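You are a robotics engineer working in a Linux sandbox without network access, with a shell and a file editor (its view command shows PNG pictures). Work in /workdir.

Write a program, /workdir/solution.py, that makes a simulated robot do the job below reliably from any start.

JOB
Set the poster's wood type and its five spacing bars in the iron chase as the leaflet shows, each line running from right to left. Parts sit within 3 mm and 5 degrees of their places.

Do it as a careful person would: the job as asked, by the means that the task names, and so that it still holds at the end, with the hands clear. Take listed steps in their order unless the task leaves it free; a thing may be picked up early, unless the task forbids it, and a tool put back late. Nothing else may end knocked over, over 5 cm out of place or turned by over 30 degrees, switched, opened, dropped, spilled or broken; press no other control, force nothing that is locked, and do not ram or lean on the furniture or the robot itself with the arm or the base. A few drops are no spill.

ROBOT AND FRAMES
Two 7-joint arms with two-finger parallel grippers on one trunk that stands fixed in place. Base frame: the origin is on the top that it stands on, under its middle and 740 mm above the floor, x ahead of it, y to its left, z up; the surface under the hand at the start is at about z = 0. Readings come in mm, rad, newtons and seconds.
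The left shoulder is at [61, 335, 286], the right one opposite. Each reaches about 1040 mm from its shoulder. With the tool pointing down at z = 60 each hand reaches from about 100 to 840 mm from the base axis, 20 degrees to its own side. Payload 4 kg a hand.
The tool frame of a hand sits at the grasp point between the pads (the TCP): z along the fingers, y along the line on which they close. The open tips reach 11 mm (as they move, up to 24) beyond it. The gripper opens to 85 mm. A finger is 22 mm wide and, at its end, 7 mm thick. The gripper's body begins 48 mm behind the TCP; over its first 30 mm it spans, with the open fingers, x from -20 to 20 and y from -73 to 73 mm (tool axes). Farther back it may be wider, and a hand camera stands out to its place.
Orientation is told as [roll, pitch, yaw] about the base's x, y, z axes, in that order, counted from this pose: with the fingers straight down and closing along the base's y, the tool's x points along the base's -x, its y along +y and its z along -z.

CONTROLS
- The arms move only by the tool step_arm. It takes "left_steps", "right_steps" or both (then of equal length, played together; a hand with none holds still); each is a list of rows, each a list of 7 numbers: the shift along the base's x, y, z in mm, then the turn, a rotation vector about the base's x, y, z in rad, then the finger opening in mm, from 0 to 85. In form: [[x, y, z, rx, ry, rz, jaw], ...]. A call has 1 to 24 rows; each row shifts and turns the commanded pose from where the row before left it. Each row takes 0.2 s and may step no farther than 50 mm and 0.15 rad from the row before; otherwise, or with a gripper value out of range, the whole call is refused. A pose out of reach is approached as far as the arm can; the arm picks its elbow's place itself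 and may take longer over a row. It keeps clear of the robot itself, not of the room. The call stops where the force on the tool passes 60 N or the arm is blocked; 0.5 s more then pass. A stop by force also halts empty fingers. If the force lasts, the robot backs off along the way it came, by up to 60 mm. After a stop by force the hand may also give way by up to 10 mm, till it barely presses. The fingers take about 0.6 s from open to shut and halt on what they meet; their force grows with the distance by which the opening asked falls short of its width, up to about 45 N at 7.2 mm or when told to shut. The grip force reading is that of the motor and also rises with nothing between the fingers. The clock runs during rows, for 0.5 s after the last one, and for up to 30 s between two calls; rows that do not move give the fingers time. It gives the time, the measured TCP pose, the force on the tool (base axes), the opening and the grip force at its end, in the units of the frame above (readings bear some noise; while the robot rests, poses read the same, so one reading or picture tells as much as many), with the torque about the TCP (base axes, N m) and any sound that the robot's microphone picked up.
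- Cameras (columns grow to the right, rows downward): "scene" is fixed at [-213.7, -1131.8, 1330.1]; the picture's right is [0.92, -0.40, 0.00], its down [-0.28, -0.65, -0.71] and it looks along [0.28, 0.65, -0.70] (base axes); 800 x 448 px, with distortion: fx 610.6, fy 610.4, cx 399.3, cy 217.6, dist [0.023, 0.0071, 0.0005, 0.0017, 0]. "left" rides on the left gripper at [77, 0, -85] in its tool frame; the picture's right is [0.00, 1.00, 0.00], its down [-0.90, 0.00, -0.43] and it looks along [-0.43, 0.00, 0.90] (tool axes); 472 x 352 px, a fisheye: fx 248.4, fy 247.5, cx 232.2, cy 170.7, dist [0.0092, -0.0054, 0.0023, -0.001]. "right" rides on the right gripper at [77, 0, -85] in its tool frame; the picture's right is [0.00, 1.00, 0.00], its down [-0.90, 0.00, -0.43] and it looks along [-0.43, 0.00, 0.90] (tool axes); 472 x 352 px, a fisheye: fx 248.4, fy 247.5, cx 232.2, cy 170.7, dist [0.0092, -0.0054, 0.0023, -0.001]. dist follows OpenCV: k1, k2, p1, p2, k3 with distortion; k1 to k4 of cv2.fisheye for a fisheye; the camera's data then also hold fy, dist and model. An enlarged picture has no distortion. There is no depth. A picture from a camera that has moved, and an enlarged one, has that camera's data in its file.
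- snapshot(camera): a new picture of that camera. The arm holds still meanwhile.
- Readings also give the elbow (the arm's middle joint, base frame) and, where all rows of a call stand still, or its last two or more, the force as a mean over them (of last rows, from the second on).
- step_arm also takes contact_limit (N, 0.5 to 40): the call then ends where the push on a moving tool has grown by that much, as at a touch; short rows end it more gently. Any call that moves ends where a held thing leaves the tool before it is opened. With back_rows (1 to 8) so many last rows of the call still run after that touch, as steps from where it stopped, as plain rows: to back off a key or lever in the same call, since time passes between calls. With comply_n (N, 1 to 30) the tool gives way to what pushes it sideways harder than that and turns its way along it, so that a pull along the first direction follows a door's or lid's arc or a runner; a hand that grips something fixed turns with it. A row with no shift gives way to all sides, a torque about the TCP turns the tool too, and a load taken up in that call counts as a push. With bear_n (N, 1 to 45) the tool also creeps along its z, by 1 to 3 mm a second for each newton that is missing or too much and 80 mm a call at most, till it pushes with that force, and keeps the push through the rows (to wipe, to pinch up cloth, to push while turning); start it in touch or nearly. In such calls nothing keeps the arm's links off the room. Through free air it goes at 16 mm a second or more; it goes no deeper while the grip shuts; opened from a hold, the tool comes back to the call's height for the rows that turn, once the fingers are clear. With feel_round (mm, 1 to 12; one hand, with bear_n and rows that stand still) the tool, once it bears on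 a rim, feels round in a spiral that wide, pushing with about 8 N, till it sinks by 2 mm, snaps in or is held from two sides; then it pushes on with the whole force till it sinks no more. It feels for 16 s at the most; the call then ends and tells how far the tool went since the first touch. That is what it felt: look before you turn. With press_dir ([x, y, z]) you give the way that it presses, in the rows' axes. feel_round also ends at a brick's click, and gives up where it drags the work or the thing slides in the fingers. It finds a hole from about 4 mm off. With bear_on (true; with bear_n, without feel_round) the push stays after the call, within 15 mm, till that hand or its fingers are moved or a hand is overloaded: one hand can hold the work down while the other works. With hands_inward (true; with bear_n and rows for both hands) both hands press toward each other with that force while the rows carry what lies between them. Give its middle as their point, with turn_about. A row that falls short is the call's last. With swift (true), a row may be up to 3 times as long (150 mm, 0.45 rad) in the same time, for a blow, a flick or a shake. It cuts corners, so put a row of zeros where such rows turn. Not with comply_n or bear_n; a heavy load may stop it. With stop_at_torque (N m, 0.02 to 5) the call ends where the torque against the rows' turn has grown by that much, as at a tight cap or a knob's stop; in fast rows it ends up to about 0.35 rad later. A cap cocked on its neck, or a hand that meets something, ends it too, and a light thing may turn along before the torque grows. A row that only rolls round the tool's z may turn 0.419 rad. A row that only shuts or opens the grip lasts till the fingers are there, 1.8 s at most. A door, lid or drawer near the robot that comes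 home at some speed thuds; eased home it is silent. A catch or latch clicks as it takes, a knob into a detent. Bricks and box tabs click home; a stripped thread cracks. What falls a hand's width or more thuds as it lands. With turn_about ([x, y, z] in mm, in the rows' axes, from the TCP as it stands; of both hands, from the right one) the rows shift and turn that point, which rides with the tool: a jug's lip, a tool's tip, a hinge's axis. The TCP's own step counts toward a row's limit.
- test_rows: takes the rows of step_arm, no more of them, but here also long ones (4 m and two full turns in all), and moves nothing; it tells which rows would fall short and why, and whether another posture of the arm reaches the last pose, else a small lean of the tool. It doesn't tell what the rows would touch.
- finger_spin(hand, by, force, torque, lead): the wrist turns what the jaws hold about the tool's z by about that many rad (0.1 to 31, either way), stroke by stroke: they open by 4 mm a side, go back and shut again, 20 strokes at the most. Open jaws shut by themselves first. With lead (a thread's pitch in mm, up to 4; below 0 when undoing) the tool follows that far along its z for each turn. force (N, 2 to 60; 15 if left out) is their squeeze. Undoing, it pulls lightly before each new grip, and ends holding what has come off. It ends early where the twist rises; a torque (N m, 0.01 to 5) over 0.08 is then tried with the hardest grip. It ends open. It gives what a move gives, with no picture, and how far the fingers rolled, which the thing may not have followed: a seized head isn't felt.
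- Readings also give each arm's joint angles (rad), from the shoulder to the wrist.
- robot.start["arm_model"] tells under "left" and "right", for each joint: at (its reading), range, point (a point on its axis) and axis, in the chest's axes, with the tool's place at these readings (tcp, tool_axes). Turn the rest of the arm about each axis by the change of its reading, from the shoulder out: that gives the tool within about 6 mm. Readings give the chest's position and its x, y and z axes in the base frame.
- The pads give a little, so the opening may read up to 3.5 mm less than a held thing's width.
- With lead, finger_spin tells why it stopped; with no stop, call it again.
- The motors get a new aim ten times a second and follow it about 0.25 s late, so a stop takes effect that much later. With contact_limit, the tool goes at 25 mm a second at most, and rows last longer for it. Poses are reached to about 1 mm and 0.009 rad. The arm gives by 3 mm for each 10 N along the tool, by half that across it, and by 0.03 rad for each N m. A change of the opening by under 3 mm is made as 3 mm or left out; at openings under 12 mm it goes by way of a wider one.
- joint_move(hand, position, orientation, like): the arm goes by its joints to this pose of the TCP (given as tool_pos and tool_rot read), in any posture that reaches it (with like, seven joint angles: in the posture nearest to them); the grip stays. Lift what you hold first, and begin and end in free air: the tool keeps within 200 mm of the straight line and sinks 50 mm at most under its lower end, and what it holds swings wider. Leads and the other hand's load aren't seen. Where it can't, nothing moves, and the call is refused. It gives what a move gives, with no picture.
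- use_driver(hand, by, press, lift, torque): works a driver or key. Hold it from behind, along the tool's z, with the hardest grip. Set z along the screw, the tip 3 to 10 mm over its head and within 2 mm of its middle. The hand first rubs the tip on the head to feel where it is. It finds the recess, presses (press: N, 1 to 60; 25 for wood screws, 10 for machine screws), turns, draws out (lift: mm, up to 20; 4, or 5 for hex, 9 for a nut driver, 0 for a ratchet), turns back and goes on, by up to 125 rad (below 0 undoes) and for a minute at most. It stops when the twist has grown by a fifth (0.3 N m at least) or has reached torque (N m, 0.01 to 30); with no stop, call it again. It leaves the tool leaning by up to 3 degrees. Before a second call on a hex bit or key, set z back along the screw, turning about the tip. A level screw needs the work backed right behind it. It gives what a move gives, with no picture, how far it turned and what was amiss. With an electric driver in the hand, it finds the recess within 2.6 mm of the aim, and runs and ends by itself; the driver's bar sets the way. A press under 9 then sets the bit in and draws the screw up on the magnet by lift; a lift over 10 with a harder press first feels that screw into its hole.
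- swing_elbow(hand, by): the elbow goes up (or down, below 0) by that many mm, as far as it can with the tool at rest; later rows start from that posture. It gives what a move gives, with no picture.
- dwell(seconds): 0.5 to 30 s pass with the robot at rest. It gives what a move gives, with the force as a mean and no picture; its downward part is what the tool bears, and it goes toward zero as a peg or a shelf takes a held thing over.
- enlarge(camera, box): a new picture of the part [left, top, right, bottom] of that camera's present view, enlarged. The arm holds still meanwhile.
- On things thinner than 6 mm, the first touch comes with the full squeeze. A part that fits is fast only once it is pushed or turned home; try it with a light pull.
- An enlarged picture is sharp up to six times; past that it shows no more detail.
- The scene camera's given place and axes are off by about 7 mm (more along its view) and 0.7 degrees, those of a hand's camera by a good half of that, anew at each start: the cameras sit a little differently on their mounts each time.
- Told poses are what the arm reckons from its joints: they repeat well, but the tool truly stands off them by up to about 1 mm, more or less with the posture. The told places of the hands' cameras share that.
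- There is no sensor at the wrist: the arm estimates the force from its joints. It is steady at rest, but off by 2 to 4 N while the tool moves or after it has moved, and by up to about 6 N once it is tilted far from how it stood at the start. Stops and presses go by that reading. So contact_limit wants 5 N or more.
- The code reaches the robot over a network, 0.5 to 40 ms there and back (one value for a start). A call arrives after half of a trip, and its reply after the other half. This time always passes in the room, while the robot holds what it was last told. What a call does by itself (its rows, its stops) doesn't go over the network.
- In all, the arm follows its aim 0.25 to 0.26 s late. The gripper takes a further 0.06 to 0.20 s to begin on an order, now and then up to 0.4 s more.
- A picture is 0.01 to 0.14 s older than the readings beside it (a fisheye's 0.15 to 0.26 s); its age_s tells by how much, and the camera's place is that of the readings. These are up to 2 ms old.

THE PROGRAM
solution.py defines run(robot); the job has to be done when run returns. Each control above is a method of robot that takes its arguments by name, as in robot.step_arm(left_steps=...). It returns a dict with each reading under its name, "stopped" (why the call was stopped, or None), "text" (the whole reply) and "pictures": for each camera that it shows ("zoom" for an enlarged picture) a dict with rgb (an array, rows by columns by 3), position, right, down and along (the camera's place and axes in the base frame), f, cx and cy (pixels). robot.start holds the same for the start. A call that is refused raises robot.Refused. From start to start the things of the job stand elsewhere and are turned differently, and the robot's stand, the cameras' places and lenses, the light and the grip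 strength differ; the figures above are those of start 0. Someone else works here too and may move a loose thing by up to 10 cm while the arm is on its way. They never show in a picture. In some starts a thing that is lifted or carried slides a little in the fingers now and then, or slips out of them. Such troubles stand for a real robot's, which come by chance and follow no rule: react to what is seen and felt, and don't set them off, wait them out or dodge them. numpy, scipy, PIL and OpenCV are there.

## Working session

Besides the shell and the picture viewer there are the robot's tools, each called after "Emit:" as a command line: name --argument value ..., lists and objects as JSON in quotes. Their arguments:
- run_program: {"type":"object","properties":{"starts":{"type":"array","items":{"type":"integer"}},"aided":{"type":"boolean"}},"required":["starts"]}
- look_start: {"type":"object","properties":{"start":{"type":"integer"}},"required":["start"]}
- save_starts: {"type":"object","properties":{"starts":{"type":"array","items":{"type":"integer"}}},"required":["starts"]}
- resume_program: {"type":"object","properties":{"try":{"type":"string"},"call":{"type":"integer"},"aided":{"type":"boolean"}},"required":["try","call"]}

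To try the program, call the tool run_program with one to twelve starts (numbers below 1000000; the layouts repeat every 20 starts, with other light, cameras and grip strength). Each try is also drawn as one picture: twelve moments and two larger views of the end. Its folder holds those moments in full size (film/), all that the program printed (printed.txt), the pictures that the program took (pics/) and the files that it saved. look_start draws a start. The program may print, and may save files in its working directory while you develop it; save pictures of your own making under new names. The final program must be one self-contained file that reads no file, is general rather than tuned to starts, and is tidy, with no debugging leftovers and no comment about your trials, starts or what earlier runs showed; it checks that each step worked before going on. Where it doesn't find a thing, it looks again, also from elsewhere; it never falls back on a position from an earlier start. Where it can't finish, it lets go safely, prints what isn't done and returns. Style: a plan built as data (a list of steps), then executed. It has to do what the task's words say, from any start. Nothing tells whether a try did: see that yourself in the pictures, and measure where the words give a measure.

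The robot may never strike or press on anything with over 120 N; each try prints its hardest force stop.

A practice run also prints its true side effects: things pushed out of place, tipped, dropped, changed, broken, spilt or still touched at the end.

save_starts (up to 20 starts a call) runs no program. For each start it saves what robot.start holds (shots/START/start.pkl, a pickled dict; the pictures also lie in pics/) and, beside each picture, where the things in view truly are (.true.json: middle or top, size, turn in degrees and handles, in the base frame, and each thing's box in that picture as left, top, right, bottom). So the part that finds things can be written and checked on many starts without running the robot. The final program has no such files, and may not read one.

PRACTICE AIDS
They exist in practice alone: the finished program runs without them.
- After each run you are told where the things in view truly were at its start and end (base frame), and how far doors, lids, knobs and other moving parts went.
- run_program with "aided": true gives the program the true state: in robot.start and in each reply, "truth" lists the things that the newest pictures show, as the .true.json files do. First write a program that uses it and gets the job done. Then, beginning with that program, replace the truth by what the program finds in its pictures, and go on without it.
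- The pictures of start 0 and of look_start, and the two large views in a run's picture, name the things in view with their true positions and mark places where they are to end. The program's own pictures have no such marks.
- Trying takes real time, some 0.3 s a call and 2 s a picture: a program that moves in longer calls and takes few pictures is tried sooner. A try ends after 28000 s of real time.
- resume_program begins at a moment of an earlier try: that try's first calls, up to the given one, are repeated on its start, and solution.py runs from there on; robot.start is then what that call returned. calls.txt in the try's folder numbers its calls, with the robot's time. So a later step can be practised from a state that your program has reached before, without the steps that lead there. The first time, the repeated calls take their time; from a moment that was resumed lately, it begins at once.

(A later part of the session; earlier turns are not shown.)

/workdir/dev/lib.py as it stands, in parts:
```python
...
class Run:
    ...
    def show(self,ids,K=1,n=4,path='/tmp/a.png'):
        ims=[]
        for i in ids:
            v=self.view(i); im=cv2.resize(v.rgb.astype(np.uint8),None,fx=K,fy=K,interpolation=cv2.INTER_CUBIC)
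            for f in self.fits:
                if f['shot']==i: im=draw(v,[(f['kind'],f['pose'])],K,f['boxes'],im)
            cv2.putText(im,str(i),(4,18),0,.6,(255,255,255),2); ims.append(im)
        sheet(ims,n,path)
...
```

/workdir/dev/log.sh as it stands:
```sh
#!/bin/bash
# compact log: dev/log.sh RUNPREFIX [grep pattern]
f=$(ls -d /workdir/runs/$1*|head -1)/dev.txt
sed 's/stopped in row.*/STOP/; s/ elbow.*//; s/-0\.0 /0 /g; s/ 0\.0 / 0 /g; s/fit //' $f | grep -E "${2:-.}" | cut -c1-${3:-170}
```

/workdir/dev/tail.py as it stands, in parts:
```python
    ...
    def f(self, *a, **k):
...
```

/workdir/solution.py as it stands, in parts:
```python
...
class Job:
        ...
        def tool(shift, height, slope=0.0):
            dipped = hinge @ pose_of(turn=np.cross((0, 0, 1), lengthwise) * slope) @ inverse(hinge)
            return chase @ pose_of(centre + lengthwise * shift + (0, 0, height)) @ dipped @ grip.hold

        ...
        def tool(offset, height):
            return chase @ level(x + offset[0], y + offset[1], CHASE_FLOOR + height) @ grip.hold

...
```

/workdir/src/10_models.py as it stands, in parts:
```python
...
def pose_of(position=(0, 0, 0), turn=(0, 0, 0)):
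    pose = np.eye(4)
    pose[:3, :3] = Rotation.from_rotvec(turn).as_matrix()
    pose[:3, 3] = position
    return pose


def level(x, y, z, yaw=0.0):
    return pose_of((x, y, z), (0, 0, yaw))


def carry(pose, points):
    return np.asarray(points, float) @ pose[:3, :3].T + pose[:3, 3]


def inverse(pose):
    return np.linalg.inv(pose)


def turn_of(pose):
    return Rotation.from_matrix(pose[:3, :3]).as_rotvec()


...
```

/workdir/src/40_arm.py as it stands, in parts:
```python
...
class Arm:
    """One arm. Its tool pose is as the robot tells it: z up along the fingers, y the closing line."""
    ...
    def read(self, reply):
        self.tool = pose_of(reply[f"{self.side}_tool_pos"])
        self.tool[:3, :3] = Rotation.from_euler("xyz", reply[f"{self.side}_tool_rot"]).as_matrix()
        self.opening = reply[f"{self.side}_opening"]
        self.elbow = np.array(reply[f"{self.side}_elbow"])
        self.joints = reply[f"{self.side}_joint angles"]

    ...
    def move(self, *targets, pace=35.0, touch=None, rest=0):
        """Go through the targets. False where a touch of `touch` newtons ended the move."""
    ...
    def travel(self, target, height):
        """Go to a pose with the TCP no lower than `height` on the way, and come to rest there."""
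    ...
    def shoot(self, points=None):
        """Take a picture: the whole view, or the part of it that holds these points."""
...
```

Emit:
run_program --starts '[0,1,3,5,6,7]'

```text
start 0: the program ran to its end; ended at 804 s after 549 calls; force stops 0; side effects: none; picture: runs/020_start0/film.png
truly, at the start (base frame, mm): iron type chase middle [260.0, 128.0, 23.0], turned -90.0 degrees; short spacing bar middle [285.0, 296.0, 20.0], turned -90.0 degrees; short spacing bar middle [285.0, -152.0, 20.0], turned -90.0 degrees; long spacing bar middle [385.0, 128.0, 20.0], turned -90.0 degrees; long spacing bar middle [433.0, 128.0, 20.0], turned -90.0 degrees; long spacing bar middle [180.0, -272.0, 20.0], turned -90.0 degrees; letter a block middle [250.0, -285.0, 24.0], turned -90.0 degrees; letter t block middle [327.0, 431.0, 24.0], turned -90.0 degrees; letter e block middle [327.0, 363.0, 24.0], turned -90.0 degrees; letter l block middle [250.0, -217.0, 24.0], turned -90.0 degrees; letter i block middle [404.0, -285.0, 24.0], turned -90.0 degrees; letter e block middle [250.0, 431.0, 24.0], turned -90.0 degrees; letter r block middle [250.0, 363.0, 24.0], turned -90.0 degrees; letter o block middle [327.0, -217.0, 24.0], turned -90.0 degrees; letter u block middle [404.0, 363.0, 24.0], turned -90.0 degrees; letter v block middle [250.0, -353.0, 24.0], turned -90.0 degrees
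truly, at the end (base frame, mm): iron type chase middle [260.0, 128.0, 23.0], turned -90.0 degrees; short spacing bar middle [260.0, 228.0, 25.0], turned -90.0 degrees; short spacing bar middle [260.0, 27.0, 25.0], turned -90.0 degrees; long spacing bar middle [322.0, 128.0, 25.0], turned -90.0 degrees; long spacing bar middle [199.0, 128.0, 25.0], turned -90.0 degrees; long spacing bar middle [261.0, 128.0, 25.0], turned -90.0 degrees; letter a block middle [291.0, 52.0, 29.0], turned -90.0 degrees; letter t block middle [291.0, 83.0, 29.0], turned -90.0 degrees; letter e block middle [291.0, 109.0, 29.0], turned -90.0 degrees; letter l block middle [291.0, 135.0, 29.0], turned -90.0 degrees; letter i block middle [291.0, 156.0, 29.0], turned -90.0 degrees; letter e block middle [230.0, 137.0, 29.0], turned -90.0 degrees; letter r block middle [230.0, 165.0, 29.0], turned -90.0 degrees; letter o block middle [229.0, 50.0, 29.0], turned -90.0 degrees; letter u block middle [230.0, 79.0, 29.0], turned -90.0 degrees; letter v block middle [229.0, 109.0, 29.0], turned -90.0 degrees

start 1: the program ran to its end; ended at 894 s after 585 calls; force stops 0; side effects: none; picture: runs/020_start1/film.png
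truly, at the start (base frame, mm): iron type chase middle [260.0, 128.0, 23.0], turned -90.0 degrees; short spacing bar middle [285.0, 296.0, 20.0], turned -90.0 degrees; short spacing bar middle [285.0, -152.0, 20.0], turned -90.0 degrees; long spacing bar middle [385.0, 128.0, 20.0], turned -90.0 degrees; long spacing bar middle [433.0, 128.0, 20.0], turned -90.0 degrees; long spacing bar middle [180.0, -272.0, 20.0], turned -90.0 degrees; letter a block middle [250.0, -285.0, 24.0], turned -90.0 degrees; letter t block middle [327.0, 431.0, 24.0], turned -90.0 degrees; letter e block middle [327.0, 363.0, 24.0], turned -90.0 degrees; letter l block middle [250.0, -217.0, 24.0], turned -90.0 degrees; letter i block middle [404.0, -285.0, 24.0], turned -90.0 degrees; letter e block middle [250.0, 431.0, 24.0], turned -90.0 degrees; letter r block middle [250.0, 363.0, 24.0], turned -90.0 degrees; letter o block middle [327.0, -217.0, 24.0], turned -90.0 degrees; letter u block middle [404.0, 363.0, 24.0], turned -90.0 degrees; letter v block middle [250.0, -353.0, 24.0], turned -90.0 degrees
truly, at the end (base frame, mm): iron type chase middle [260.0, 128.0, 23.0], turned -90.0 degrees; short spacing bar middle [260.0, 228.0, 25.0], turned -90.0 degrees; short spacing bar middle [260.0, 27.0, 25.0], turned -90.0 degrees; long spacing bar middle [322.0, 128.0, 25.0], turned -90.0 degrees; long spacing bar middle [199.0, 128.0, 25.0], turned -90.0 degrees; long spacing bar middle [261.0, 128.0, 25.0], turned -90.0 degrees; letter a block middle [291.0, 52.0, 29.0], turned -90.0 degrees; letter t block middle [291.0, 83.0, 29.0], turned -90.0 degrees; letter e block middle [291.0, 109.0, 29.0], turned -90.0 degrees; letter l block middle [291.0, 135.0, 29.0], turned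 -90.0 degrees; letter i block middle [291.0, 155.0, 29.0], turned -90.0 degrees; letter e block middle [230.0, 138.0, 29.0], turned -90.0 degrees; letter r block middle [229.0, 165.0, 29.0], turned -90.0 degrees; letter o block middle [230.0, 50.0, 29.0], turned -90.0 degrees; letter u block middle [230.0, 79.0, 29.0], turned -90.0 degrees; letter v block middle [230.0, 109.0, 29.0], turned -90.0 degrees
a finger met something beside the short bar

start 3: the program ran to its end; ended at 280 s after 154 calls; force stops 0; side effects: wj type bar0 is still touched; picture: runs/020_start3/film.png
truly, at the start (base frame, mm): iron type chase middle [260.0, 128.0, 23.0], turned -90.0 degrees; short spacing bar middle [285.0, 296.0, 20.0], turned -90.0 degrees; short spacing bar middle [285.0, -152.0, 20.0], turned -90.0 degrees; long spacing bar middle [385.0, 128.0, 20.0], turned -90.0 degrees; long spacing bar middle [433.0, 128.0, 20.0], turned -90.0 degrees; long spacing bar middle [180.0, -272.0, 20.0], turned -90.0 degrees; letter a block middle [250.0, -285.0, 24.0], turned -90.0 degrees; letter t block middle [327.0, 431.0, 24.0], turned -90.0 degrees; letter e block middle [327.0, 363.0, 24.0], turned -90.0 degrees; letter l block middle [250.0, -217.0, 24.0], turned -90.0 degrees; letter i block middle [404.0, -285.0, 24.0], turned -90.0 degrees; letter e block middle [250.0, 431.0, 24.0], turned -90.0 degrees; letter r block middle [250.0, 363.0, 24.0], turned -90.0 degrees; letter o block middle [327.0, -217.0, 24.0], turned -90.0 degrees; letter u block middle [404.0, 363.0, 24.0], turned -90.0 degrees; letter v block middle [250.0, -353.0, 24.0], turned -90.0 degrees
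truly, at the end (base frame, mm): iron type chase middle [260.0, 128.0, 23.0], turned -90.0 degrees; short spacing bar middle [260.0, 215.0, 25.0], turned -92.0 degrees; short spacing bar middle [260.0, 27.0, 25.0], turned -90.0 degrees; long spacing bar middle [304.0, 120.0, 88.0], turned -90.0 degrees; long spacing bar middle [433.0, 128.0, 20.0], turned -90.0 degrees; long spacing bar middle [180.0, -272.0, 20.0], turned -90.0 degrees; letter a block middle [250.0, -285.0, 24.0], turned -90.0 degrees; letter t block middle [327.0, 431.0, 24.0], turned -90.0 degrees; letter e block middle [327.0, 363.0, 24.0], turned -90.0 degrees; letter l block middle [250.0, -217.0, 24.0], turned -90.0 degrees; letter i block middle [404.0, -285.0, 24.0], turned -90.0 degrees; letter e block middle [250.0, 431.0, 24.0], turned -90.0 degrees; letter r block middle [250.0, 363.0, 24.0], turned -90.0 degrees; letter o block middle [327.0, -217.0, 24.0], turned -90.0 degrees; letter u block middle [404.0, 363.0, 24.0], turned -90.0 degrees; letter v block middle [250.0, -353.0, 24.0], turned -90.0 degrees
the fingers didn't close on the short bar
the long bar caught on the way in
 File "solution.py", line 1236, in run
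    Job(robot).execute()
    ~~~~~~~~~~~~~~~~~~^^
  File "solution.py", line 1222, in execute
    self.recover()
    ~~~~~~~~~~~~^^
  File "solution.py", line 1281, in f
    r = f0(self, *a, **k)
  File "solution.py", line 1214, in recover
    spot = next(spot for spot in self.free_spots(Part(kind, self.chase)) if arm.reaches(spot @ grip.hold))
StopIteration

start 5: the program ran to its end; ended at 835 s after 560 calls; force stops 0; side effects: none; picture: runs/020_start5/film.png
truly, at the start (base frame, mm): iron type chase middle [260.0, 128.0, 23.0], turned -90.0 degrees; short spacing bar middle [285.0, 296.0, 20.0], turned -90.0 degrees; short spacing bar middle [285.0, -152.0, 20.0], turned -90.0 degrees; long spacing bar middle [385.0, 128.0, 20.0], turned -90.0 degrees; long spacing bar middle [433.0, 128.0, 20.0], turned -90.0 degrees; long spacing bar middle [180.0, -272.0, 20.0], turned -90.0 degrees; letter a block middle [250.0, -285.0, 24.0], turned -90.0 degrees; letter t block middle [327.0, 431.0, 24.0], turned -90.0 degrees; letter e block middle [327.0, 363.0, 24.0], turned -90.0 degrees; letter l block middle [250.0, -217.0, 24.0], turned -90.0 degrees; letter i block middle [404.0, -285.0, 24.0], turned -90.0 degrees; letter e block middle [250.0, 431.0, 24.0], turned -90.0 degrees; letter r block middle [250.0, 363.0, 24.0], turned -90.0 degrees; letter o block middle [327.0, -217.0, 24.0], turned -90.0 degrees; letter u block middle [404.0, 363.0, 24.0], turned -90.0 degrees; letter v block middle [250.0, -353.0, 24.0], turned -90.0 degrees
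truly, at the end (base frame, mm): iron type chase middle [260.0, 128.0, 23.0], turned -90.0 degrees; short spacing bar middle [260.0, 228.0, 25.0], turned -90.0 degrees; short spacing bar middle [260.0, 27.0, 25.0], turned -90.0 degrees; long spacing bar middle [322.0, 128.0, 25.0], turned -90.0 degrees; long spacing bar middle [199.0, 128.0, 25.0], turned -90.0 degrees; long spacing bar middle [261.0, 128.0, 25.0], turned -90.0 degrees; letter a block middle [291.0, 52.0, 29.0], turned -90.0 degrees; letter t block middle [291.0, 83.0, 29.0], turned -90.0 degrees; letter e block middle [291.0, 109.0, 29.0], turned -90.0 degrees; letter l block middle [291.0, 135.0, 29.0], turned -90.0 degrees; letter i block middle [291.0, 156.0, 29.0], turned -90.0 degrees; letter e block middle [229.0, 137.0, 29.0], turned -90.0 degrees; letter r block middle [229.0, 165.0, 29.0], turned -90.0 degrees; letter o block middle [230.0, 50.0, 29.0], turned -90.0 degrees; letter u block middle [230.0, 79.0, 29.0], turned -90.0 degrees; letter v block middle [230.0, 109.0, 29.0], turned -90.0 degrees
the left arm didn't get there: it fell short

start 6: the program ran to its end; ended at 896 s after 595 calls; force stops 0; side effects: none; picture: runs/020_start6/film.png
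truly, at the start (base frame, mm): iron type chase middle [260.0, 128.0, 23.0], turned -90.0 degrees; short spacing bar middle [285.0, 296.0, 20.0], turned -90.0 degrees; short spacing bar middle [285.0, -152.0, 20.0], turned -90.0 degrees; long spacing bar middle [385.0, 128.0, 20.0], turned -90.0 degrees; long spacing bar middle [433.0, 128.0, 20.0], turned -90.0 degrees; long spacing bar middle [180.0, -272.0, 20.0], turned -90.0 degrees; letter a block middle [250.0, -285.0, 24.0], turned -90.0 degrees; letter t block middle [327.0, 431.0, 24.0], turned -90.0 degrees; letter e block middle [327.0, 363.0, 24.0], turned -90.0 degrees; letter l block middle [250.0, -217.0, 24.0], turned -90.0 degrees; letter i block middle [404.0, -285.0, 24.0], turned -90.0 degrees; letter e block middle [250.0, 431.0, 24.0], turned -90.0 degrees; letter r block middle [250.0, 363.0, 24.0], turned -90.0 degrees; letter o block middle [327.0, -217.0, 24.0], turned -90.0 degrees; letter u block middle [404.0, 363.0, 24.0], turned -90.0 degrees; letter v block middle [250.0, -353.0, 24.0], turned -90.0 degrees
truly, at the end (base frame, mm): iron type chase middle [260.0, 128.0, 23.0], turned -90.0 degrees; short spacing bar middle [260.0, 228.0, 25.0], turned -90.0 degrees; short spacing bar middle [260.0, 27.0, 25.0], turned -90.0 degrees; long spacing bar middle [322.0, 128.0, 25.0], turned -90.0 degrees; long spacing bar middle [199.0, 128.0, 25.0], turned -90.0 degrees; long spacing bar middle [261.0, 128.0, 25.0], turned -90.0 degrees; letter a block middle [291.0, 52.0, 29.0], turned -90.0 degrees; letter t block middle [291.0, 83.0, 29.0], turned -90.0 degrees; letter e block middle [291.0, 109.0, 29.0], turned -90.0 degrees; letter l block middle [291.0, 135.0, 29.0], turned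 -90.0 degrees; letter i block middle [291.0, 156.0, 29.0], turned -90.0 degrees; letter e block middle [230.0, 138.0, 29.0], turned -90.0 degrees; letter r block middle [230.0, 166.0, 29.0], turned -90.0 degrees; letter o block middle [229.0, 51.0, 29.0], turned -90.0 degrees; letter u block middle [230.0, 80.0, 29.0], turned -90.0 degrees; letter v block middle [229.0, 109.0, 29.0], turned -90.0 degrees
the R caught on the way in
the part slipped out of the fingers

start 7: the program ran to its end; ended at 277 s after 128 calls; force stops 0; side effects: none; picture: runs/020_start7/film.png
truly, at the start (base frame, mm): iron type chase middle [260.0, 128.0, 23.0], turned -90.0 degrees; short spacing bar middle [285.0, 296.0, 20.0], turned -90.0 degrees; short spacing bar middle [285.0, -152.0, 20.0], turned -90.0 degrees; long spacing bar middle [385.0, 128.0, 20.0], turned -90.0 degrees; long spacing bar middle [433.0, 128.0, 20.0], turned -90.0 degrees; long spacing bar middle [180.0, -272.0, 20.0], turned -90.0 degrees; letter a block middle [250.0, -285.0, 24.0], turned -90.0 degrees; letter t block middle [327.0, 431.0, 24.0], turned -90.0 degrees; letter e block middle [327.0, 363.0, 24.0], turned -90.0 degrees; letter l block middle [250.0, -217.0, 24.0], turned -90.0 degrees; letter i block middle [404.0, -285.0, 24.0], turned -90.0 degrees; letter e block middle [250.0, 431.0, 24.0], turned -90.0 degrees; letter r block middle [250.0, 363.0, 24.0], turned -90.0 degrees; letter o block middle [327.0, -217.0, 24.0], turned -90.0 degrees; letter u block middle [404.0, 363.0, 24.0], turned -90.0 degrees; letter v block middle [250.0, -353.0, 24.0], turned -90.0 degrees
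truly, at the end (base frame, mm): iron type chase middle [260.0, 128.0, 23.0], turned -90.0 degrees; short spacing bar middle [285.0, 296.0, 20.0], turned -90.0 degrees; short spacing bar middle [285.0, -152.0, 20.0], turned -90.0 degrees; long spacing bar middle [385.0, 128.0, 20.0], turned -90.0 degrees; long spacing bar middle [433.0, 128.0, 20.0], turned -90.0 degrees; long spacing bar middle [180.0, -272.0, 20.0], turned -90.0 degrees; letter a block middle [250.0, -285.0, 24.0], turned -90.0 degrees; letter t block middle [327.0, 431.0, 24.0], turned -90.0 degrees; letter e block middle [327.0, 363.0, 24.0], turned -90.0 degrees; letter l block middle [250.0, -217.0, 24.0], turned -90.0 degrees; letter i block middle [404.0, -285.0, 24.0], turned -90.0 degrees; letter e block middle [250.0, 431.0, 24.0], turned -90.0 degrees; letter r block middle [250.0, 363.0, 24.0], turned -90.0 degrees; letter o block middle [327.0, -217.0, 24.0], turned -90.0 degrees; letter u block middle [404.0, 363.0, 24.0], turned -90.0 degrees; letter v block middle [250.0, -353.0, 24.0], turned -90.0 degrees
the short bar isn't where it was
the short bar isn't where it was
the short bar isn't where it was
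the short bar isn't where it was
```

```bash
cd /workdir; for s in 0 1 3 5 6 7; do echo == $s; ./dev/log.sh 020_start$s "END"; grep -B4 TROUBLE runs/020_start$s/dev.txt | grep -v "TROUBLE work_on" | sed 's/stopped in row.*/STOP/; s/ elbow.*//' | cut -c1-170 | head -24; done
```

```text
== 0
END t=802 calls=529 real=826
== 1
END t=893 calls=559 real=946
   fit take short bar shot 18 q0.85 [0.4 0.7 0.1 | -0.0 0.0 -0.2]
   fit take short bar shot 18 q0.02 [0.3 0.7 -0.8 | -0.0 0.0 -0.3]
   fit take short bar shot 18 q0.85 [0.4 -5.3 0.1 | -0.0 0.0 -0.2]
   send 71 right [284.7 296.4 51.3 | -0.2 0.3 179.7] F [-1.3  0.5  0.4] open 26.0 STOP
   TROUBLE take a finger met something beside the short bar
== 3
END t=280 calls=145 real=288
t=139 c=67 take short bar[285.5 295.8 12.2 | -0.0 -0.0 -90.1] right[0.0 0.0 31.3 | 0.0 0.0 -90.0]
   fit take short bar shot 18 q0.97 [-0.2 -0.7 0.7 | -0.0 -0.0 -0.0]
   fit take short bar shot 18 q0.97 [-0.2 5.3 0.7 | -0.0 -0.0 -0.0]
   fit take short bar shot 18 q0.01 [-0.2 0.1 0.7 | -0.0 -0.0 -0.0]
   TROUBLE take the fingers didn't close on the short bar
--
   fit take long bar shot 31 q0.00 [-0.0 -1.1 -0.5 | 0.0 -0.0 -0.2]
   fit look_in_hand long bar shot 32 q1.00 [0.1 -0.1 1.2 | 0.0 0.2 0.0]
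   fit fit_chase chase shot 33 q1.00 [-0.7 -0.4 -0.0 | -0.0 0.1 0.2]
   send 144 left [304.4 120.4 63.7 | 1.0 1.2 -90.3] F [0.  0.4 1.6] open 16.1 STOP
== 5
END t=835 calls=539 real=864
t=610 c=400 work_on E at (-11, -31)
t=610 c=400 take E[250.5 431.7 12.4 | -0.0 -0.0 -90.3] left[-0.0 3.6 31.6 | -6.7 -6.7 -89.8]
   fit take E shot 75 q0.97 [-0.0 0.2 0.0 | -0.0 -0.0 -0.2]
t=621 c=406 put_down E left[0.4 3.7 31.9 | -6.8 -6.7 -89.7] [300.0 -140.0 12.4 | -0.0 -0.0 -90.3]
   TROUBLE put_down the left arm didn't get there: it fell short
== 6
END t=895 calls=571 real=928
   fit take R shot 54 q0.98 [0.2 0.2 1.0 | 0.0 -0.1 -0.0]
   fit look_in_hand R shot 55 q0.82 [0.3 0.1 -0.1 | 0.1 -0.7 -0.0]
   fit fit_chase chase shot 56 q1.00 [0.1 -0.8 0.2 | 0.0 -0.0 -0.2]
   send 280 right [288.9 206.2 68.4 | 0.7 0.5 -90.2] F [ 0.6 -2.3  0.7] open 44.8 STOP
--
t=793 c=518 take ![403.1 430.2 12.1 | 0.0 0.0 -90.3] left[0.0 0.0 29.9 | 0.0 0.0 0.0]
   fit take ! shot 99 q0.98 [0.2 -0.0 -0.8 | 0.0 -0.1 0.1]
t=813 c=527 put_down ! left[0.1 0.1 30.5 | -0.1 0.1 -0.1] [300.0 -160.0 12.0 | -0.0 -0.0 -90.1]
   send 528 left [300.4 -161.8 57.2 | 0.3 0.1 -90.2] F [-0.1  1.6 -0.5] open 36.8 STOP
   TROUBLE put_down the part slipped out of the fingers
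== 7
END t=277 calls=118 real=267
t=79 c=41 take short bar[276.6 -159.6 11.4 | 0.0 0.0 -89.8] right[0.0 0.0 31.3 | 0.0 0.0 -90.0]
   fit take short bar shot 14 q0.00 [0.7 0.6 0.0 | -0.0 -0.0 0.2]
   fit take short bar shot 14 q0.02 [0.7 1.3 -0.0 | 0.0 -0.0 0.2]
   fit take short bar shot 14 q0.03 [0.7 0.5 -0.0 | 0.0 -0.0 0.2]
   TROUBLE take the short bar isn't where it was
--
t=132 c=63 take short bar[276.4 -159.3 12.1 | 0.0 0.0 -89.9] right[0.0 0.0 31.3 | 0.0 0.0 -90.0]
   fit take short bar shot 21 q0.03 [0.8 1.0 0.1 | -0.0 -0.0 0.3]
   fit take short bar shot 21 q0.03 [0.8 0.1 0.0 | 0.0 -0.0 0.3]
   fit take short bar shot 21 q0.00 [0.8 0.4 0.0 | -0.0 -0.0 0.3]
   TROUBLE take the short bar isn't where it was
--
t=184 c=85 take short bar[276.2 -160.2 10.9 | -0.0 -0.0 -89.9] right[0.0 0.0 31.3 | 0.0 0.0 -90.0]
   fit take short bar shot 28 q0.03 [0.1 0.2 0.0 | -0.0 -0.0 0.4]
   fit take short bar shot 28 q0.00 [0.2 0.9 0.0 | -0.0 -0.0 0.4]
   fit take short bar shot 28 q0.00 [0.1 -0.0 0.0 | -0.0 -0.0 0.4]
   TROUBLE take the short bar isn't where it was
--
t=236 c=107 take short bar[276.6 -159.5 11.4 | 0.0 0.0 -89.8] right[0.0 0.0 31.3 | 0.0 0.0 -90.0]
   fit take short bar shot 35 q0.00 [0.8 0.9 0.0 | -0.0 -0.0 0.3]
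   fit take short bar shot 35 q0.01 [0.8 1.2 0.0 | -0.0 -0.0 0.2]
   fit take short bar shot 35 q0.06 [0.7 0.8 -0.0 | 0.0 -0.0 0.2]
   TROUBLE take the short bar isn't where it was
```

```bash
cd /workdir; for s in 1 3; do echo == $s; ./dev/log.sh 020_start$s "." 330 | awk '/TROUBLE take/{f=1} f' | grep -E "parts|take short bar\[|send|seat|set:|push" | sed -E 's/ [A-Z!]\([^)]*\)//g' | head -14; done; echo == 7;  ./dev/log.sh 020_start7 "calib|mount|parts|send" 330 | head -18 | sed -E 's/ [B-Z!]\([^)]*\)//g'
```

```text
== 1
   set: s(0.8,0.0,-0.4)
   parts 18 short bar(364,290,12,90) long bar(385,128,10,90) long bar(43
t=177 c=92 take short bar[364.1 289.9 11.5 | 0 0.0 -89.9] right[0.0 0 31.3 | 0 0.0 -90.0]
t=213 c=107 seat short bar at (-100, 0) right[0 -0.2 32.7 | 0.1 0 -90.0] [260.7 128.2 11.5 | 0 0 -90.2] [260.8 211.4 48.2 | -0.1 0.1 179.8]
   seat [16.6 -0.6 0 | 0.2 0.1 -0.0]
t=217 c=110 push_home short bar at (-100, 0) right
   send 114 right [260.8 207.7 43.2 | 0.2 0.6 179.8] F [ 0.7 -6.   0.1] open 0 
   set: s(0.7,0.1,-0.2) s(-0.1,0.1,0.1)
t=256 c=134 seat long bar at (0, 61) left[0.3 0.1 29.1 | -0.1 -0.6 -0.2] [259.4 128.0 11.1 | 0 0 -89.9] [304.0 127.4 44.2 | -0.5 -0.3 -90.1]
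   seat [0.3 -16.9 0.8 | -0.1 0.3 0.2]
t=260 c=137 push_home long bar at (0, 61) left
   send 141 left [300.7 128.0 42.7 | 0.1 0.3 -90.1] F [-5.5 -1.   1.4] open 0 
   set: s(0.8,0.5,-0.1) s(-0.1,0.3,-0.1) l(0.1,0.4,0.0)
t=286 c=157 seat long bar at (0, -61) left[-0.2 0.1 30.7 | -0.1 -0.2 0.0] [259.2 128.3 11.8 | 0 0.0 -89.9] [214.9 128.0 46.5 | -0.2 -0.1 -89.9]
== 3
   set: s(0.5,0.4,-0.1)
   parts 18 short bar(367,332,12,90) long bar(386,128,12,90) long bar(43
t=181 c=94 take short bar[367.5 331.9 11.8 | 0 0.0 -90.1] left[0.0 0 32.3 | 0 0.0 -90.0]
   send 102 left [260.9 -100.1 44.4 | 0 0.0 179.5] F [ 0.5 -0.6  2.6] open 16.1 STOP
t=209 c=104 take short bar[260.0 -100.0 11.9 | 0 0 -90.1] right[0.0 0 31.3 | 0 0.0 -90.0]
t=237 c=118 seat short bar at (-100, 0) right[-0.1 -0.2 30.2 | -0.2 0 -89.8] [259.7 127.5 12.2 | 0 0 -90.3] [259.9 210.9 46.4 | 0.2 -0.2 179.9]
   seat [17.1 0.2 0.8 | 0.2 0 0.0]
t=241 c=121 push_home short bar at (-100, 0) right
   send 125 right [260.3 194.9 43.1 | 0.2 0.4 179.4] F [-1.5 -0.1 -0.9] open 0 STOP
   set: s(0.6,-0.0,-0.0) s(12.7,0.1,-1.7)
   send 144 left [304.4 120.4 63.7 | 1.0 1.2 -90.3] F [0.  0.4 1.6] open 16.1 STOP
== 7
t=34 c=18 calibrate right
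   send 26 right [251.6 120.4 38.3 | 0.1 -0.1 -89.6] F [1.4 1.5 0.8] open 45.3 STOP
   mount [-77.9 -10.0 91.8 | 113.4 113.6 26.3] chase [251.7 120.1 10.9 | 0 0.0 -89.8]
t=64 c=31 calibrate left
   send 39 left [260.6 127.5 38.7 | -0.3 -0.1 -89.7] F [-0.1 -1.   1.2] open 45.3 STOP
   mount [-79.9 3.4 91.4 | 113.5 112.8 25.3] chase [259.6 127.5 12.1 | 0 0 -90.1]
   parts 19 short bar(277,-160,11,90) A(242,-292,12,-90) short bar(285,296,12,90) long bar(385,127,12,90) !(4
   parts 18 A(242,-292,11,-90) short bar(276,-159,12,90) short bar(285,295,12,89) long bar(
   parts 19 A(242,-292,12,-90) short bar(285,296,12,90) long bar(385,127,11,90) short bar(2
   parts 19 short bar(277,-159,11,90) A(241,-292,12,-90) short bar(285,296,11,90) long bar(
```

```bash
cd /workdir; python3 -c "
exec(open('dev/lib.py').read())
R=Run('020_start7'); R.fits=[f for f in R.fits if f['shot']!=14 or f['q']<0.01]; R.show([4,5,13,14],1.3,2)"
```

```text
(no output)
```

View /tmp/a.png

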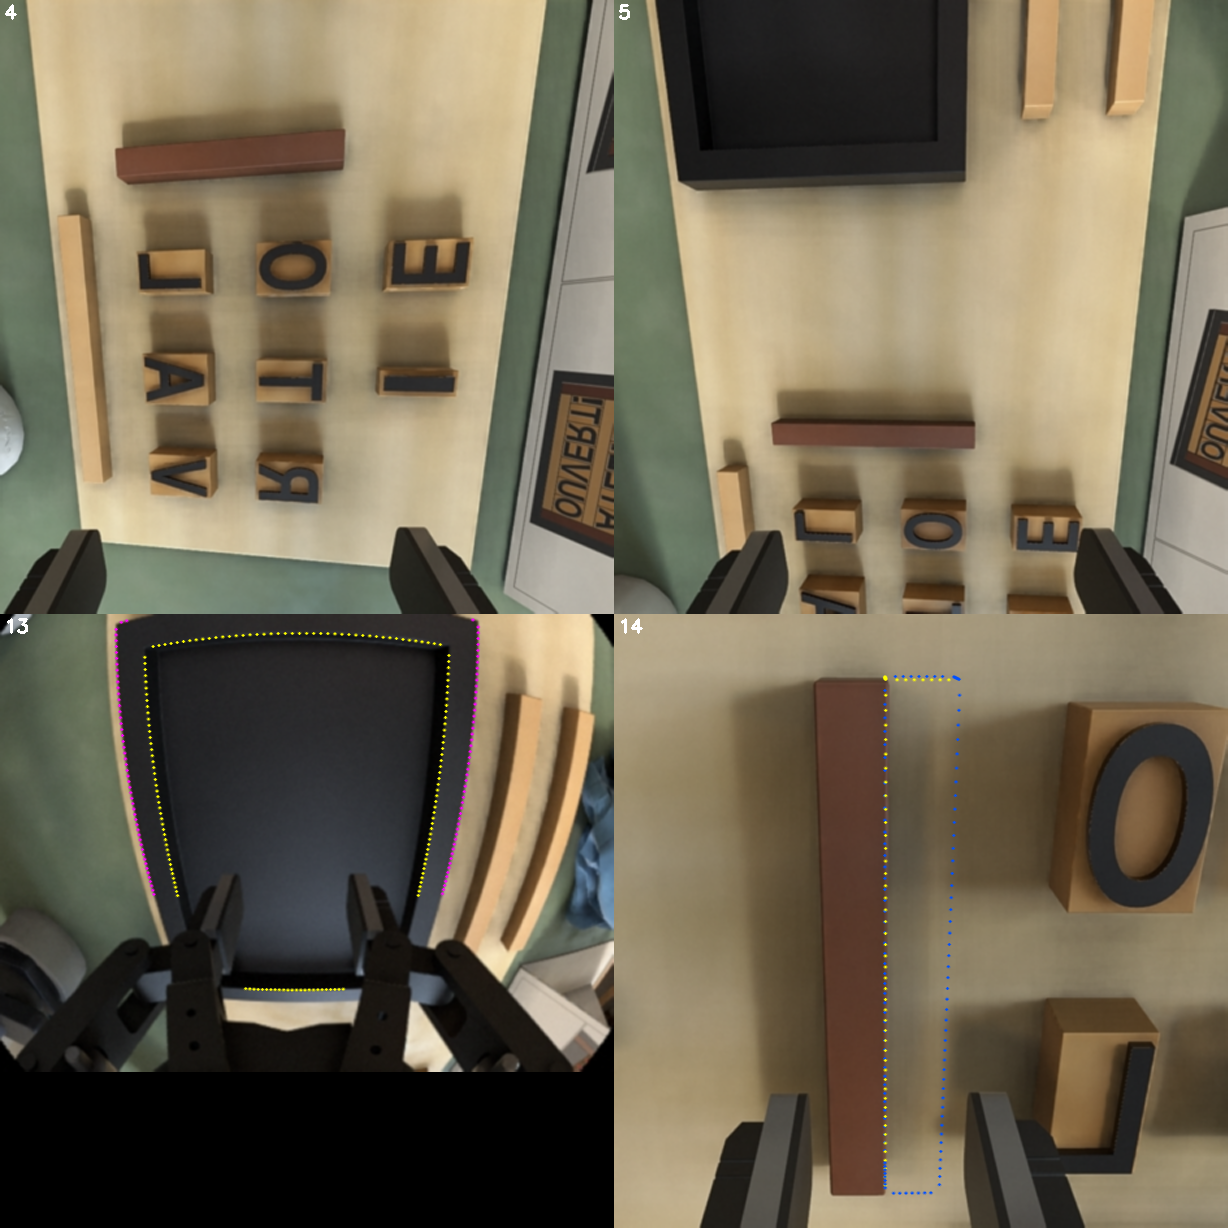

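```bash
cd /workdir; ./dev/log.sh 020_start7 "sight|calib" | head -10; python3 -c "
exec(open('dev/lib.py').read())
R=Run('020_start7'); R.show([6,7,8,9],1.3,2)"
```

```text
t=34 c=18 calibrate right
   sight chase shot 6 q0.64 [-0.6 -4.8 1.3 | 0.2 -0.4 -0.4]
   sight chase shot 7 q0.98 [4.6 5.8 -2.9 | -0.7 0 0.3]
   sight chase shot 8 q1.00 [3.0 0.1 3.0 | -0.6 -0.1 -0.3]
   sight chase shot 9 q1.00 [0.1 0.5 0.7 | -0.3 0 -0.1]
t=64 c=31 calibrate left
   sight chase shot 10 q1.00 [-10.9 6.4 -4.3 | 0 -0.2 0.2]
   sight chase shot 11 q0.95 [3.2 0.3 -1.2 | 0.4 0 -0.1]
   sight chase shot 12 q1.00 [1.9 -1.6 1.8 | 0.2 0 0.2]
   sight chase shot 13 q1.00 [0.2 -0.3 -0.4 | -0.3 0.1 -0.1]
```

View /tmp/a.png

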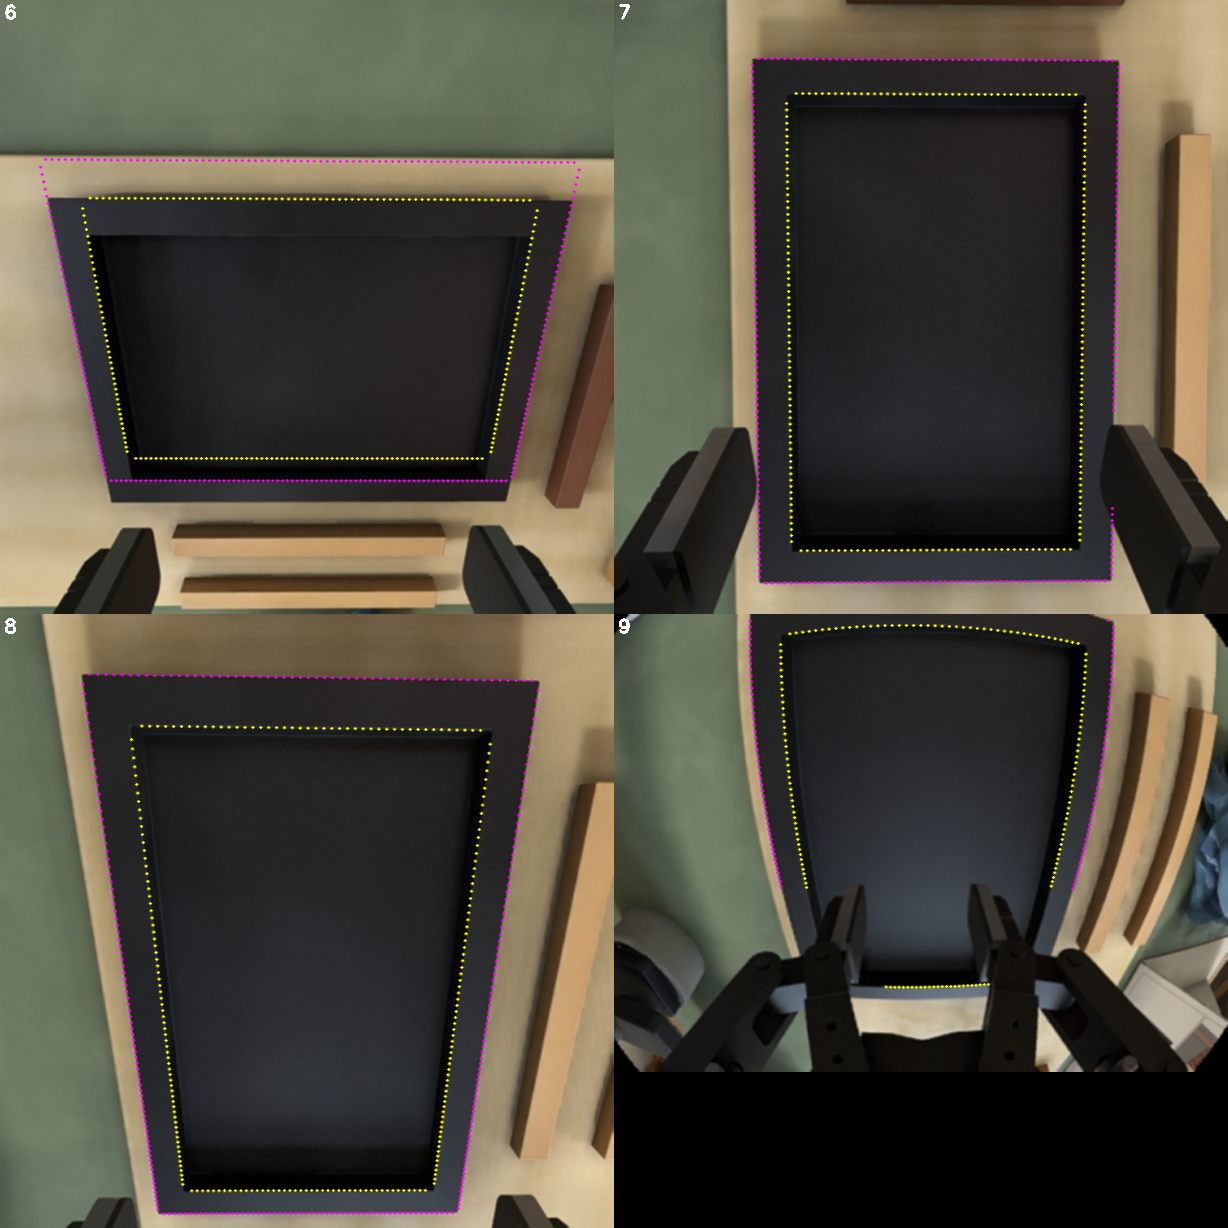

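```bash
cd /workdir
python3 -c "
exec(open('dev/lib.py').read())
for n in ['017_start2','017_start4']+['020_start%d'%s for s in (0,1,5,6)]:
    R=Run(n); out=[]
    for f in R.fits:
        if f['who']=='look_in_hand':
            d=inverse(f['guess'])@f['pose']; v=np.r_[d[:3,3],np.degrees(turn_of(d))]
            if np.abs(v[:2]).max()>1.2 or abs(v[2])>1.9 or np.abs(v[3:]).max()>1.5 or f['q']<.7: out.append('%s %d q%.2f %s'%(f['kind'],f['shot'],f['q'],v.round(1)))
    print(n,out)
"; for s in 0 1 5 6; do ./dev/log.sh 020_start$s "set:" 400 | tail -1; done; ./dev/log.sh 020_start6 "." | grep -A12 "shot 55"; ./dev/log.sh 020_start5 "." | grep -A8 "put_down E"; sed -n 420,430p runs/020_start5/calls.txt
```

```text
017_start2 ['long bar 31 q1.00 [ 0.  -0.7  2.1  0.   0.3 -0. ]', 'T 51 q0.88 [ 0.1 -1.  -4.4  0.8 -0.7 -1. ]']
017_start4 []
020_start0 ['E 51 q0.67 [ 1.1  0.3  0.   0.  -0.9 -0.2]', 'V 72 q0.97 [ 0.8 -1.2 -0.3 -0.  -0.6  0. ]']
020_start1 []
020_start5 ['A 31 q0.64 [-0.7  0.5 -1.  -0.2  0.7 -0.3]', 'L 43 q0.98 [ 0.   1.4 -0.3 -0.1 -0.1 -0.3]']
020_start6 []
   set: s(0.4,0.2,-0.1) s(-0.2,0.2,-0.0) l(0.0,0.5,0.0) l(0.0,-0.3,-0.0) A(0.5,0.6,-0.2) T(0.5,0.5,0.1) E(0.8,0.4,0.1) L(0.8,0.5,0.1) I(0.9,0.6,-0.0) E(1.1,0.4,0.0) R(0.3,0.4,0.0) l(-0.2,1.2,-0.1) O(0.7,-0.4,-0.4) U(0.8,0.0,-0.3) V(0.8,-0.4,-0.2) E(1.1,0.6,-0.1) R(1.3,0.4,0.2) T(1.5,0.5,-0.1) !(0.8,-0.4,-0.1)
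   set: s(0.3,0.4,0.0) s(0.1,0.2,-0.0) l(0.1,0.4,0.0) l(0.5,-0.1,-0.0) A(0.6,0.7,-0.1) T(0.7,0.5,0.0) E(0.8,0.4,0.0) L(0.8,0.5,-0.0) I(1.2,0.5,-0.3) E(1.1,0.4,-0.1) R(0.5,0.4,-0.0) l(-0.0,1.1,0.1) O(0.6,0.6,0.2) U(0.7,0.3,-0.1) V(0.6,0.3,-0.2) E(0.8,0.3,0.1) R(1.1,-0.2,0.1) T(1.2,0.2,0.1) !(0.4,0.4,0.0)
   set: s(0.3,-0.0,-0.1) s(-0.2,0.2,0.0) l(0.0,0.4,0.0) l(0.1,-0.2,-0.0) A(0.5,0.6,-0.1) T(0.6,0.5,-0.0) E(0.7,0.4,0.2) L(0.9,0.5,-0.1) I(1.0,0.5,-0.0) E(0.8,0.4,0.0) R(0.2,0.4,0.0) l(-0.1,1.2,0.1) O(0.6,0.7,-0.1) U(0.7,0.5,-0.2) V(0.8,0.8,-0.2) E(1.0,0.0,-0.1) R(1.4,-0.0,-0.0) T(1.2,0.3,0.1) !(0.3,0.3,-0.3)
   set: s(0.3,0.4,-0.0) s(-0.0,0.1,0.0) l(-0.1,0.3,0.0) l(-0.0,0.0,0.0) A(0.5,0.7,-0.1) T(0.6,0.5,-0.0) E(0.8,0.5,-0.1) L(0.8,0.5,0.0) I(0.6,0.7,0.0) E(0.4,0.5,0.1) R(0.2,0.5,-0.1) l(0.1,1.1,-0.1) O(0.5,0.1,-0.1) U(0.5,0.1,-0.3) V(0.5,-0.1,-0.6) E(0.6,0.2,-0.1) R(0.7,0.5,0.0) T(0.4,0.7,-0.0) !(-0.1,0.5,-0.2)
   look_in_hand R shot 55 q0.82 [0.3 0.1 -0.1 | 0.1 -0.7 -0.0]
   fit_chase chase shot 56 q1.00 [0.1 -0.8 0.2 | 0 0 -0.2]
   send 280 right [288.9 206.2 68.4 | 0.7 0.5 -90.2] F [ 0.6 -2.3  0.7] open 44.8 STOP
   TROUBLE work_on the R caught on the way in
t=434 c=280 recover
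t=436 c=281 put_down R right[-0.8 0.2 36.9 | 0.1 0.5 0.1] [260.0 -100.0 12.1 | 0 0 -90.3]
   send 283 right [259.9 -99.5 55.4 | 0.2 0 -90.6] F [ 1.6 -1.6  0.9] open 40.0 STOP
t=442 c=285 survey
t=467 c=300 inspect left
   fit_chase chase shot 63 q1.00 [0.2 0.5 -0.4 | 0.1 0 0.0]
   set: s(0.4,0.6,0.0) s(-0.1,0.0,0.0) l(-0.1,0.4,0.0) l(0.1,-0.2,-0.0) A(0.6,0.4,0.1) T(0.7,0.4,0.0) E(0.8,-0.3,0.1) L(0.9,0.4,0.2) I(0.6,-0.2,0.1) E(0.4,-0.3,0.2)
   parts 9 T(327,-285,11,-90) O(327,-218,12,90) R(260,-100,12,-91) R(249,364,11,-90) V(250,-353,12,-90) E(249,431,12,-90) !(403,430,12,-90) U(404,363,12,-90) long bar(180
t=470 c=303 work_on R at (-78, 31)
t=621 c=406 put_down E left[0.4 3.7 31.9 | -6.8 -6.7 -89.7] [300.0 -140.0 12.4 | 0 0 -90.3]
   TROUBLE put_down the left arm didn't get there: it fell short
   TROUBLE work_on the left arm didn't get there: it fell short
t=630 c=410 recover
t=632 c=412 survey
t=658 c=427 inspect right
   fit_chase chase shot 82 q1.00 [0.3 -0.1 0 | 0 0.2 0.1]
   set: s(0.4,0.0,-0.0) s(-0.2,0.2,-0.0) l(-0.1,0.4,0.0) l(0.3,-0.3,-0.1) A(0.5,0.6,-0.1) T(0.6,0.4,-0.2) E(0.8,0.4,0.2) L(0.8,0.5,0.2) I(1.1,0.6,-0.1) E(0.8,0.4,0.0) R(0
   parts 4 T(329,-286,12,-90) R(251,364,12,-90) !(405,431,13,-91) E(301,-142,12,-91)
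420 616.3 s step_arm
421 617.8 s step_arm
422 619.6 s step_arm
423 620.7 s step_arm
424 625.2 s step_arm
425 627.6 s step_arm
426 629.1 s step_arm
427 630.2 s step_arm
428 631.3 s step_arm
429 632.5 s step_arm
430 637.2 s step_arm
```

```bash
cd /workdir; cat src/10_models.py src/20_vision.py src/30_detect.py src/40_arm.py > solution.py; cat >> solution.py <<'EOF'

import pickle
def run(robot):
    L, R = Arm(robot, "left"), Arm(robot, "right")
    r = robot.test_rows(left_steps=[[0,-300,-100,0,0,0,85],[0,0,0,0,0.9,0,85],[-300,0,-150,0,0,0,85]])
    print({k: v for k, v in r.items() if k != "pictures"})
    r = robot.test_rows(left_steps=[[0,-30,-10,0,0,0,85]])
    print({k: v for k, v in r.items() if k != "pictures"})
    log = []
    # right camera looks along +y at the left hand
    R.travel(level(420, -250, 200, -np.pi/2), 150)
    R.move(level(420, -170, 230, -np.pi/2) @ pose_of(turn=(0, -1.1, 0)), rest=2)
    for yaw in (0.0, -np.pi/2):
        L.jaw = 55
        L.travel(level(420, 150, 170, yaw), 150)
        s = R.shoot(carry(L.tool, [(x, y, z) for x in (-130, 90) for y in (-90, 90) for z in (-40, 230)]))
        log.append(dict(pic=s.picture, cam=s.tool @ R.mount, tool=L.tool, opening=L.opening))
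    pickle.dump(log, open("log.pkl", "wb"))
EOF
```

```text
(no output)
```

Emit:
run_program --starts '[0]'

```text
start 0: the program crashed; ended at 14 s after 6 calls; force stops 0; side effects: none; picture: runs/021_start0/film.png
truly, at the start (base frame, mm): iron type chase middle [260.0, 128.0, 23.0], turned -90.0 degrees; short spacing bar middle [285.0, 296.0, 20.0], turned -90.0 degrees; short spacing bar middle [285.0, -152.0, 20.0], turned -90.0 degrees; long spacing bar middle [385.0, 128.0, 20.0], turned -90.0 degrees; long spacing bar middle [433.0, 128.0, 20.0], turned -90.0 degrees; long spacing bar middle [180.0, -272.0, 20.0], turned -90.0 degrees; letter a block middle [250.0, -285.0, 24.0], turned -90.0 degrees; letter t block middle [327.0, 431.0, 24.0], turned -90.0 degrees; letter e block middle [327.0, 363.0, 24.0], turned -90.0 degrees; letter l block middle [250.0, -217.0, 24.0], turned -90.0 degrees; letter i block middle [404.0, -285.0, 24.0], turned -90.0 degrees; letter e block middle [250.0, 431.0, 24.0], turned -90.0 degrees; letter r block middle [250.0, 363.0, 24.0], turned -90.0 degrees; letter o block middle [327.0, -217.0, 24.0], turned -90.0 degrees; letter u block middle [404.0, 363.0, 24.0], turned -90.0 degrees; letter v block middle [250.0, -353.0, 24.0], turned -90.0 degrees
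truly, at the end (base frame, mm): iron type chase middle [260.0, 128.0, 23.0], turned -90.0 degrees; short spacing bar middle [285.0, 296.0, 20.0], turned -90.0 degrees; short spacing bar middle [285.0, -152.0, 20.0], turned -90.0 degrees; long spacing bar middle [385.0, 128.0, 20.0], turned -90.0 degrees; long spacing bar middle [433.0, 128.0, 20.0], turned -90.0 degrees; long spacing bar middle [180.0, -272.0, 20.0], turned -90.0 degrees; letter a block middle [250.0, -285.0, 24.0], turned -90.0 degrees; letter t block middle [327.0, 431.0, 24.0], turned -90.0 degrees; letter e block middle [327.0, 363.0, 24.0], turned -90.0 degrees; letter l block middle [250.0, -217.0, 24.0], turned -90.0 degrees; letter i block middle [404.0, -285.0, 24.0], turned -90.0 degrees; letter e block middle [250.0, 431.0, 24.0], turned -90.0 degrees; letter r block middle [250.0, 363.0, 24.0], turned -90.0 degrees; letter o block middle [327.0, -217.0, 24.0], turned -90.0 degrees; letter u block middle [404.0, 363.0, 24.0], turned -90.0 degrees; letter v block middle [250.0, -353.0, 24.0], turned -90.0 degrees
{'stopped': None, 'text': 'left hand would fall short: row 2 (row 2: joint 6, 7 at its end (1 is at the shoulder); short by 1.0 mm and 0.122 rad; another posture of the arm reaches the last pose)', 'left hand would fall short': 'row 2 (row 2: joint 6, 7 at its end (1 is at the shoulder); short by 1.0 mm and 0.122 rad; another posture of the arm reaches the last pose)'}
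{'stopped': None, 'text': 'every row is in reach', 'every row is in reach': ''}
Traceback (most recent call last):
  File "solution.py", line 747, in run
    L.travel(level(420, 150, 170, yaw), 150)
    ~~~~~~~~^^^^^^^^^^^^^^^^^^^^^^^^^^^^^^^^
  File "solution.py", line 697, in travel
    self.move(*stops, target, rest=2)
    ~~~~~~~~~^^^^^^^^^^^^^^^^^^^^^^^^
  File "solution.py", line 674, in move
    raise Trouble(f"the {self.side} arm didn't get there: {stopped or 'it fell short'}")
<run_path>.Trouble: the left arm didn't get there: it fell short
```

```bash
cd /workdir; python3 - <<'EOF'
s=open('solution.py').read()
i=s.index('    r = robot.test_rows'); j=s.index('    log = []')
s=s[:i]+s[j:]
s=s.replace("(0.0, -np.pi/2)","(-np.pi/2, -np.pi)").replace("        L.travel(level(420, 150, 170, yaw), 150)\n","        try: L.travel(level(420, 170, 170, yaw), 150)\n        except Trouble as e: print(e, L.tool[:3,3], L.joints)\n")
open('solution.py','w').write(s)
EOF
```

```text
(no output)
```

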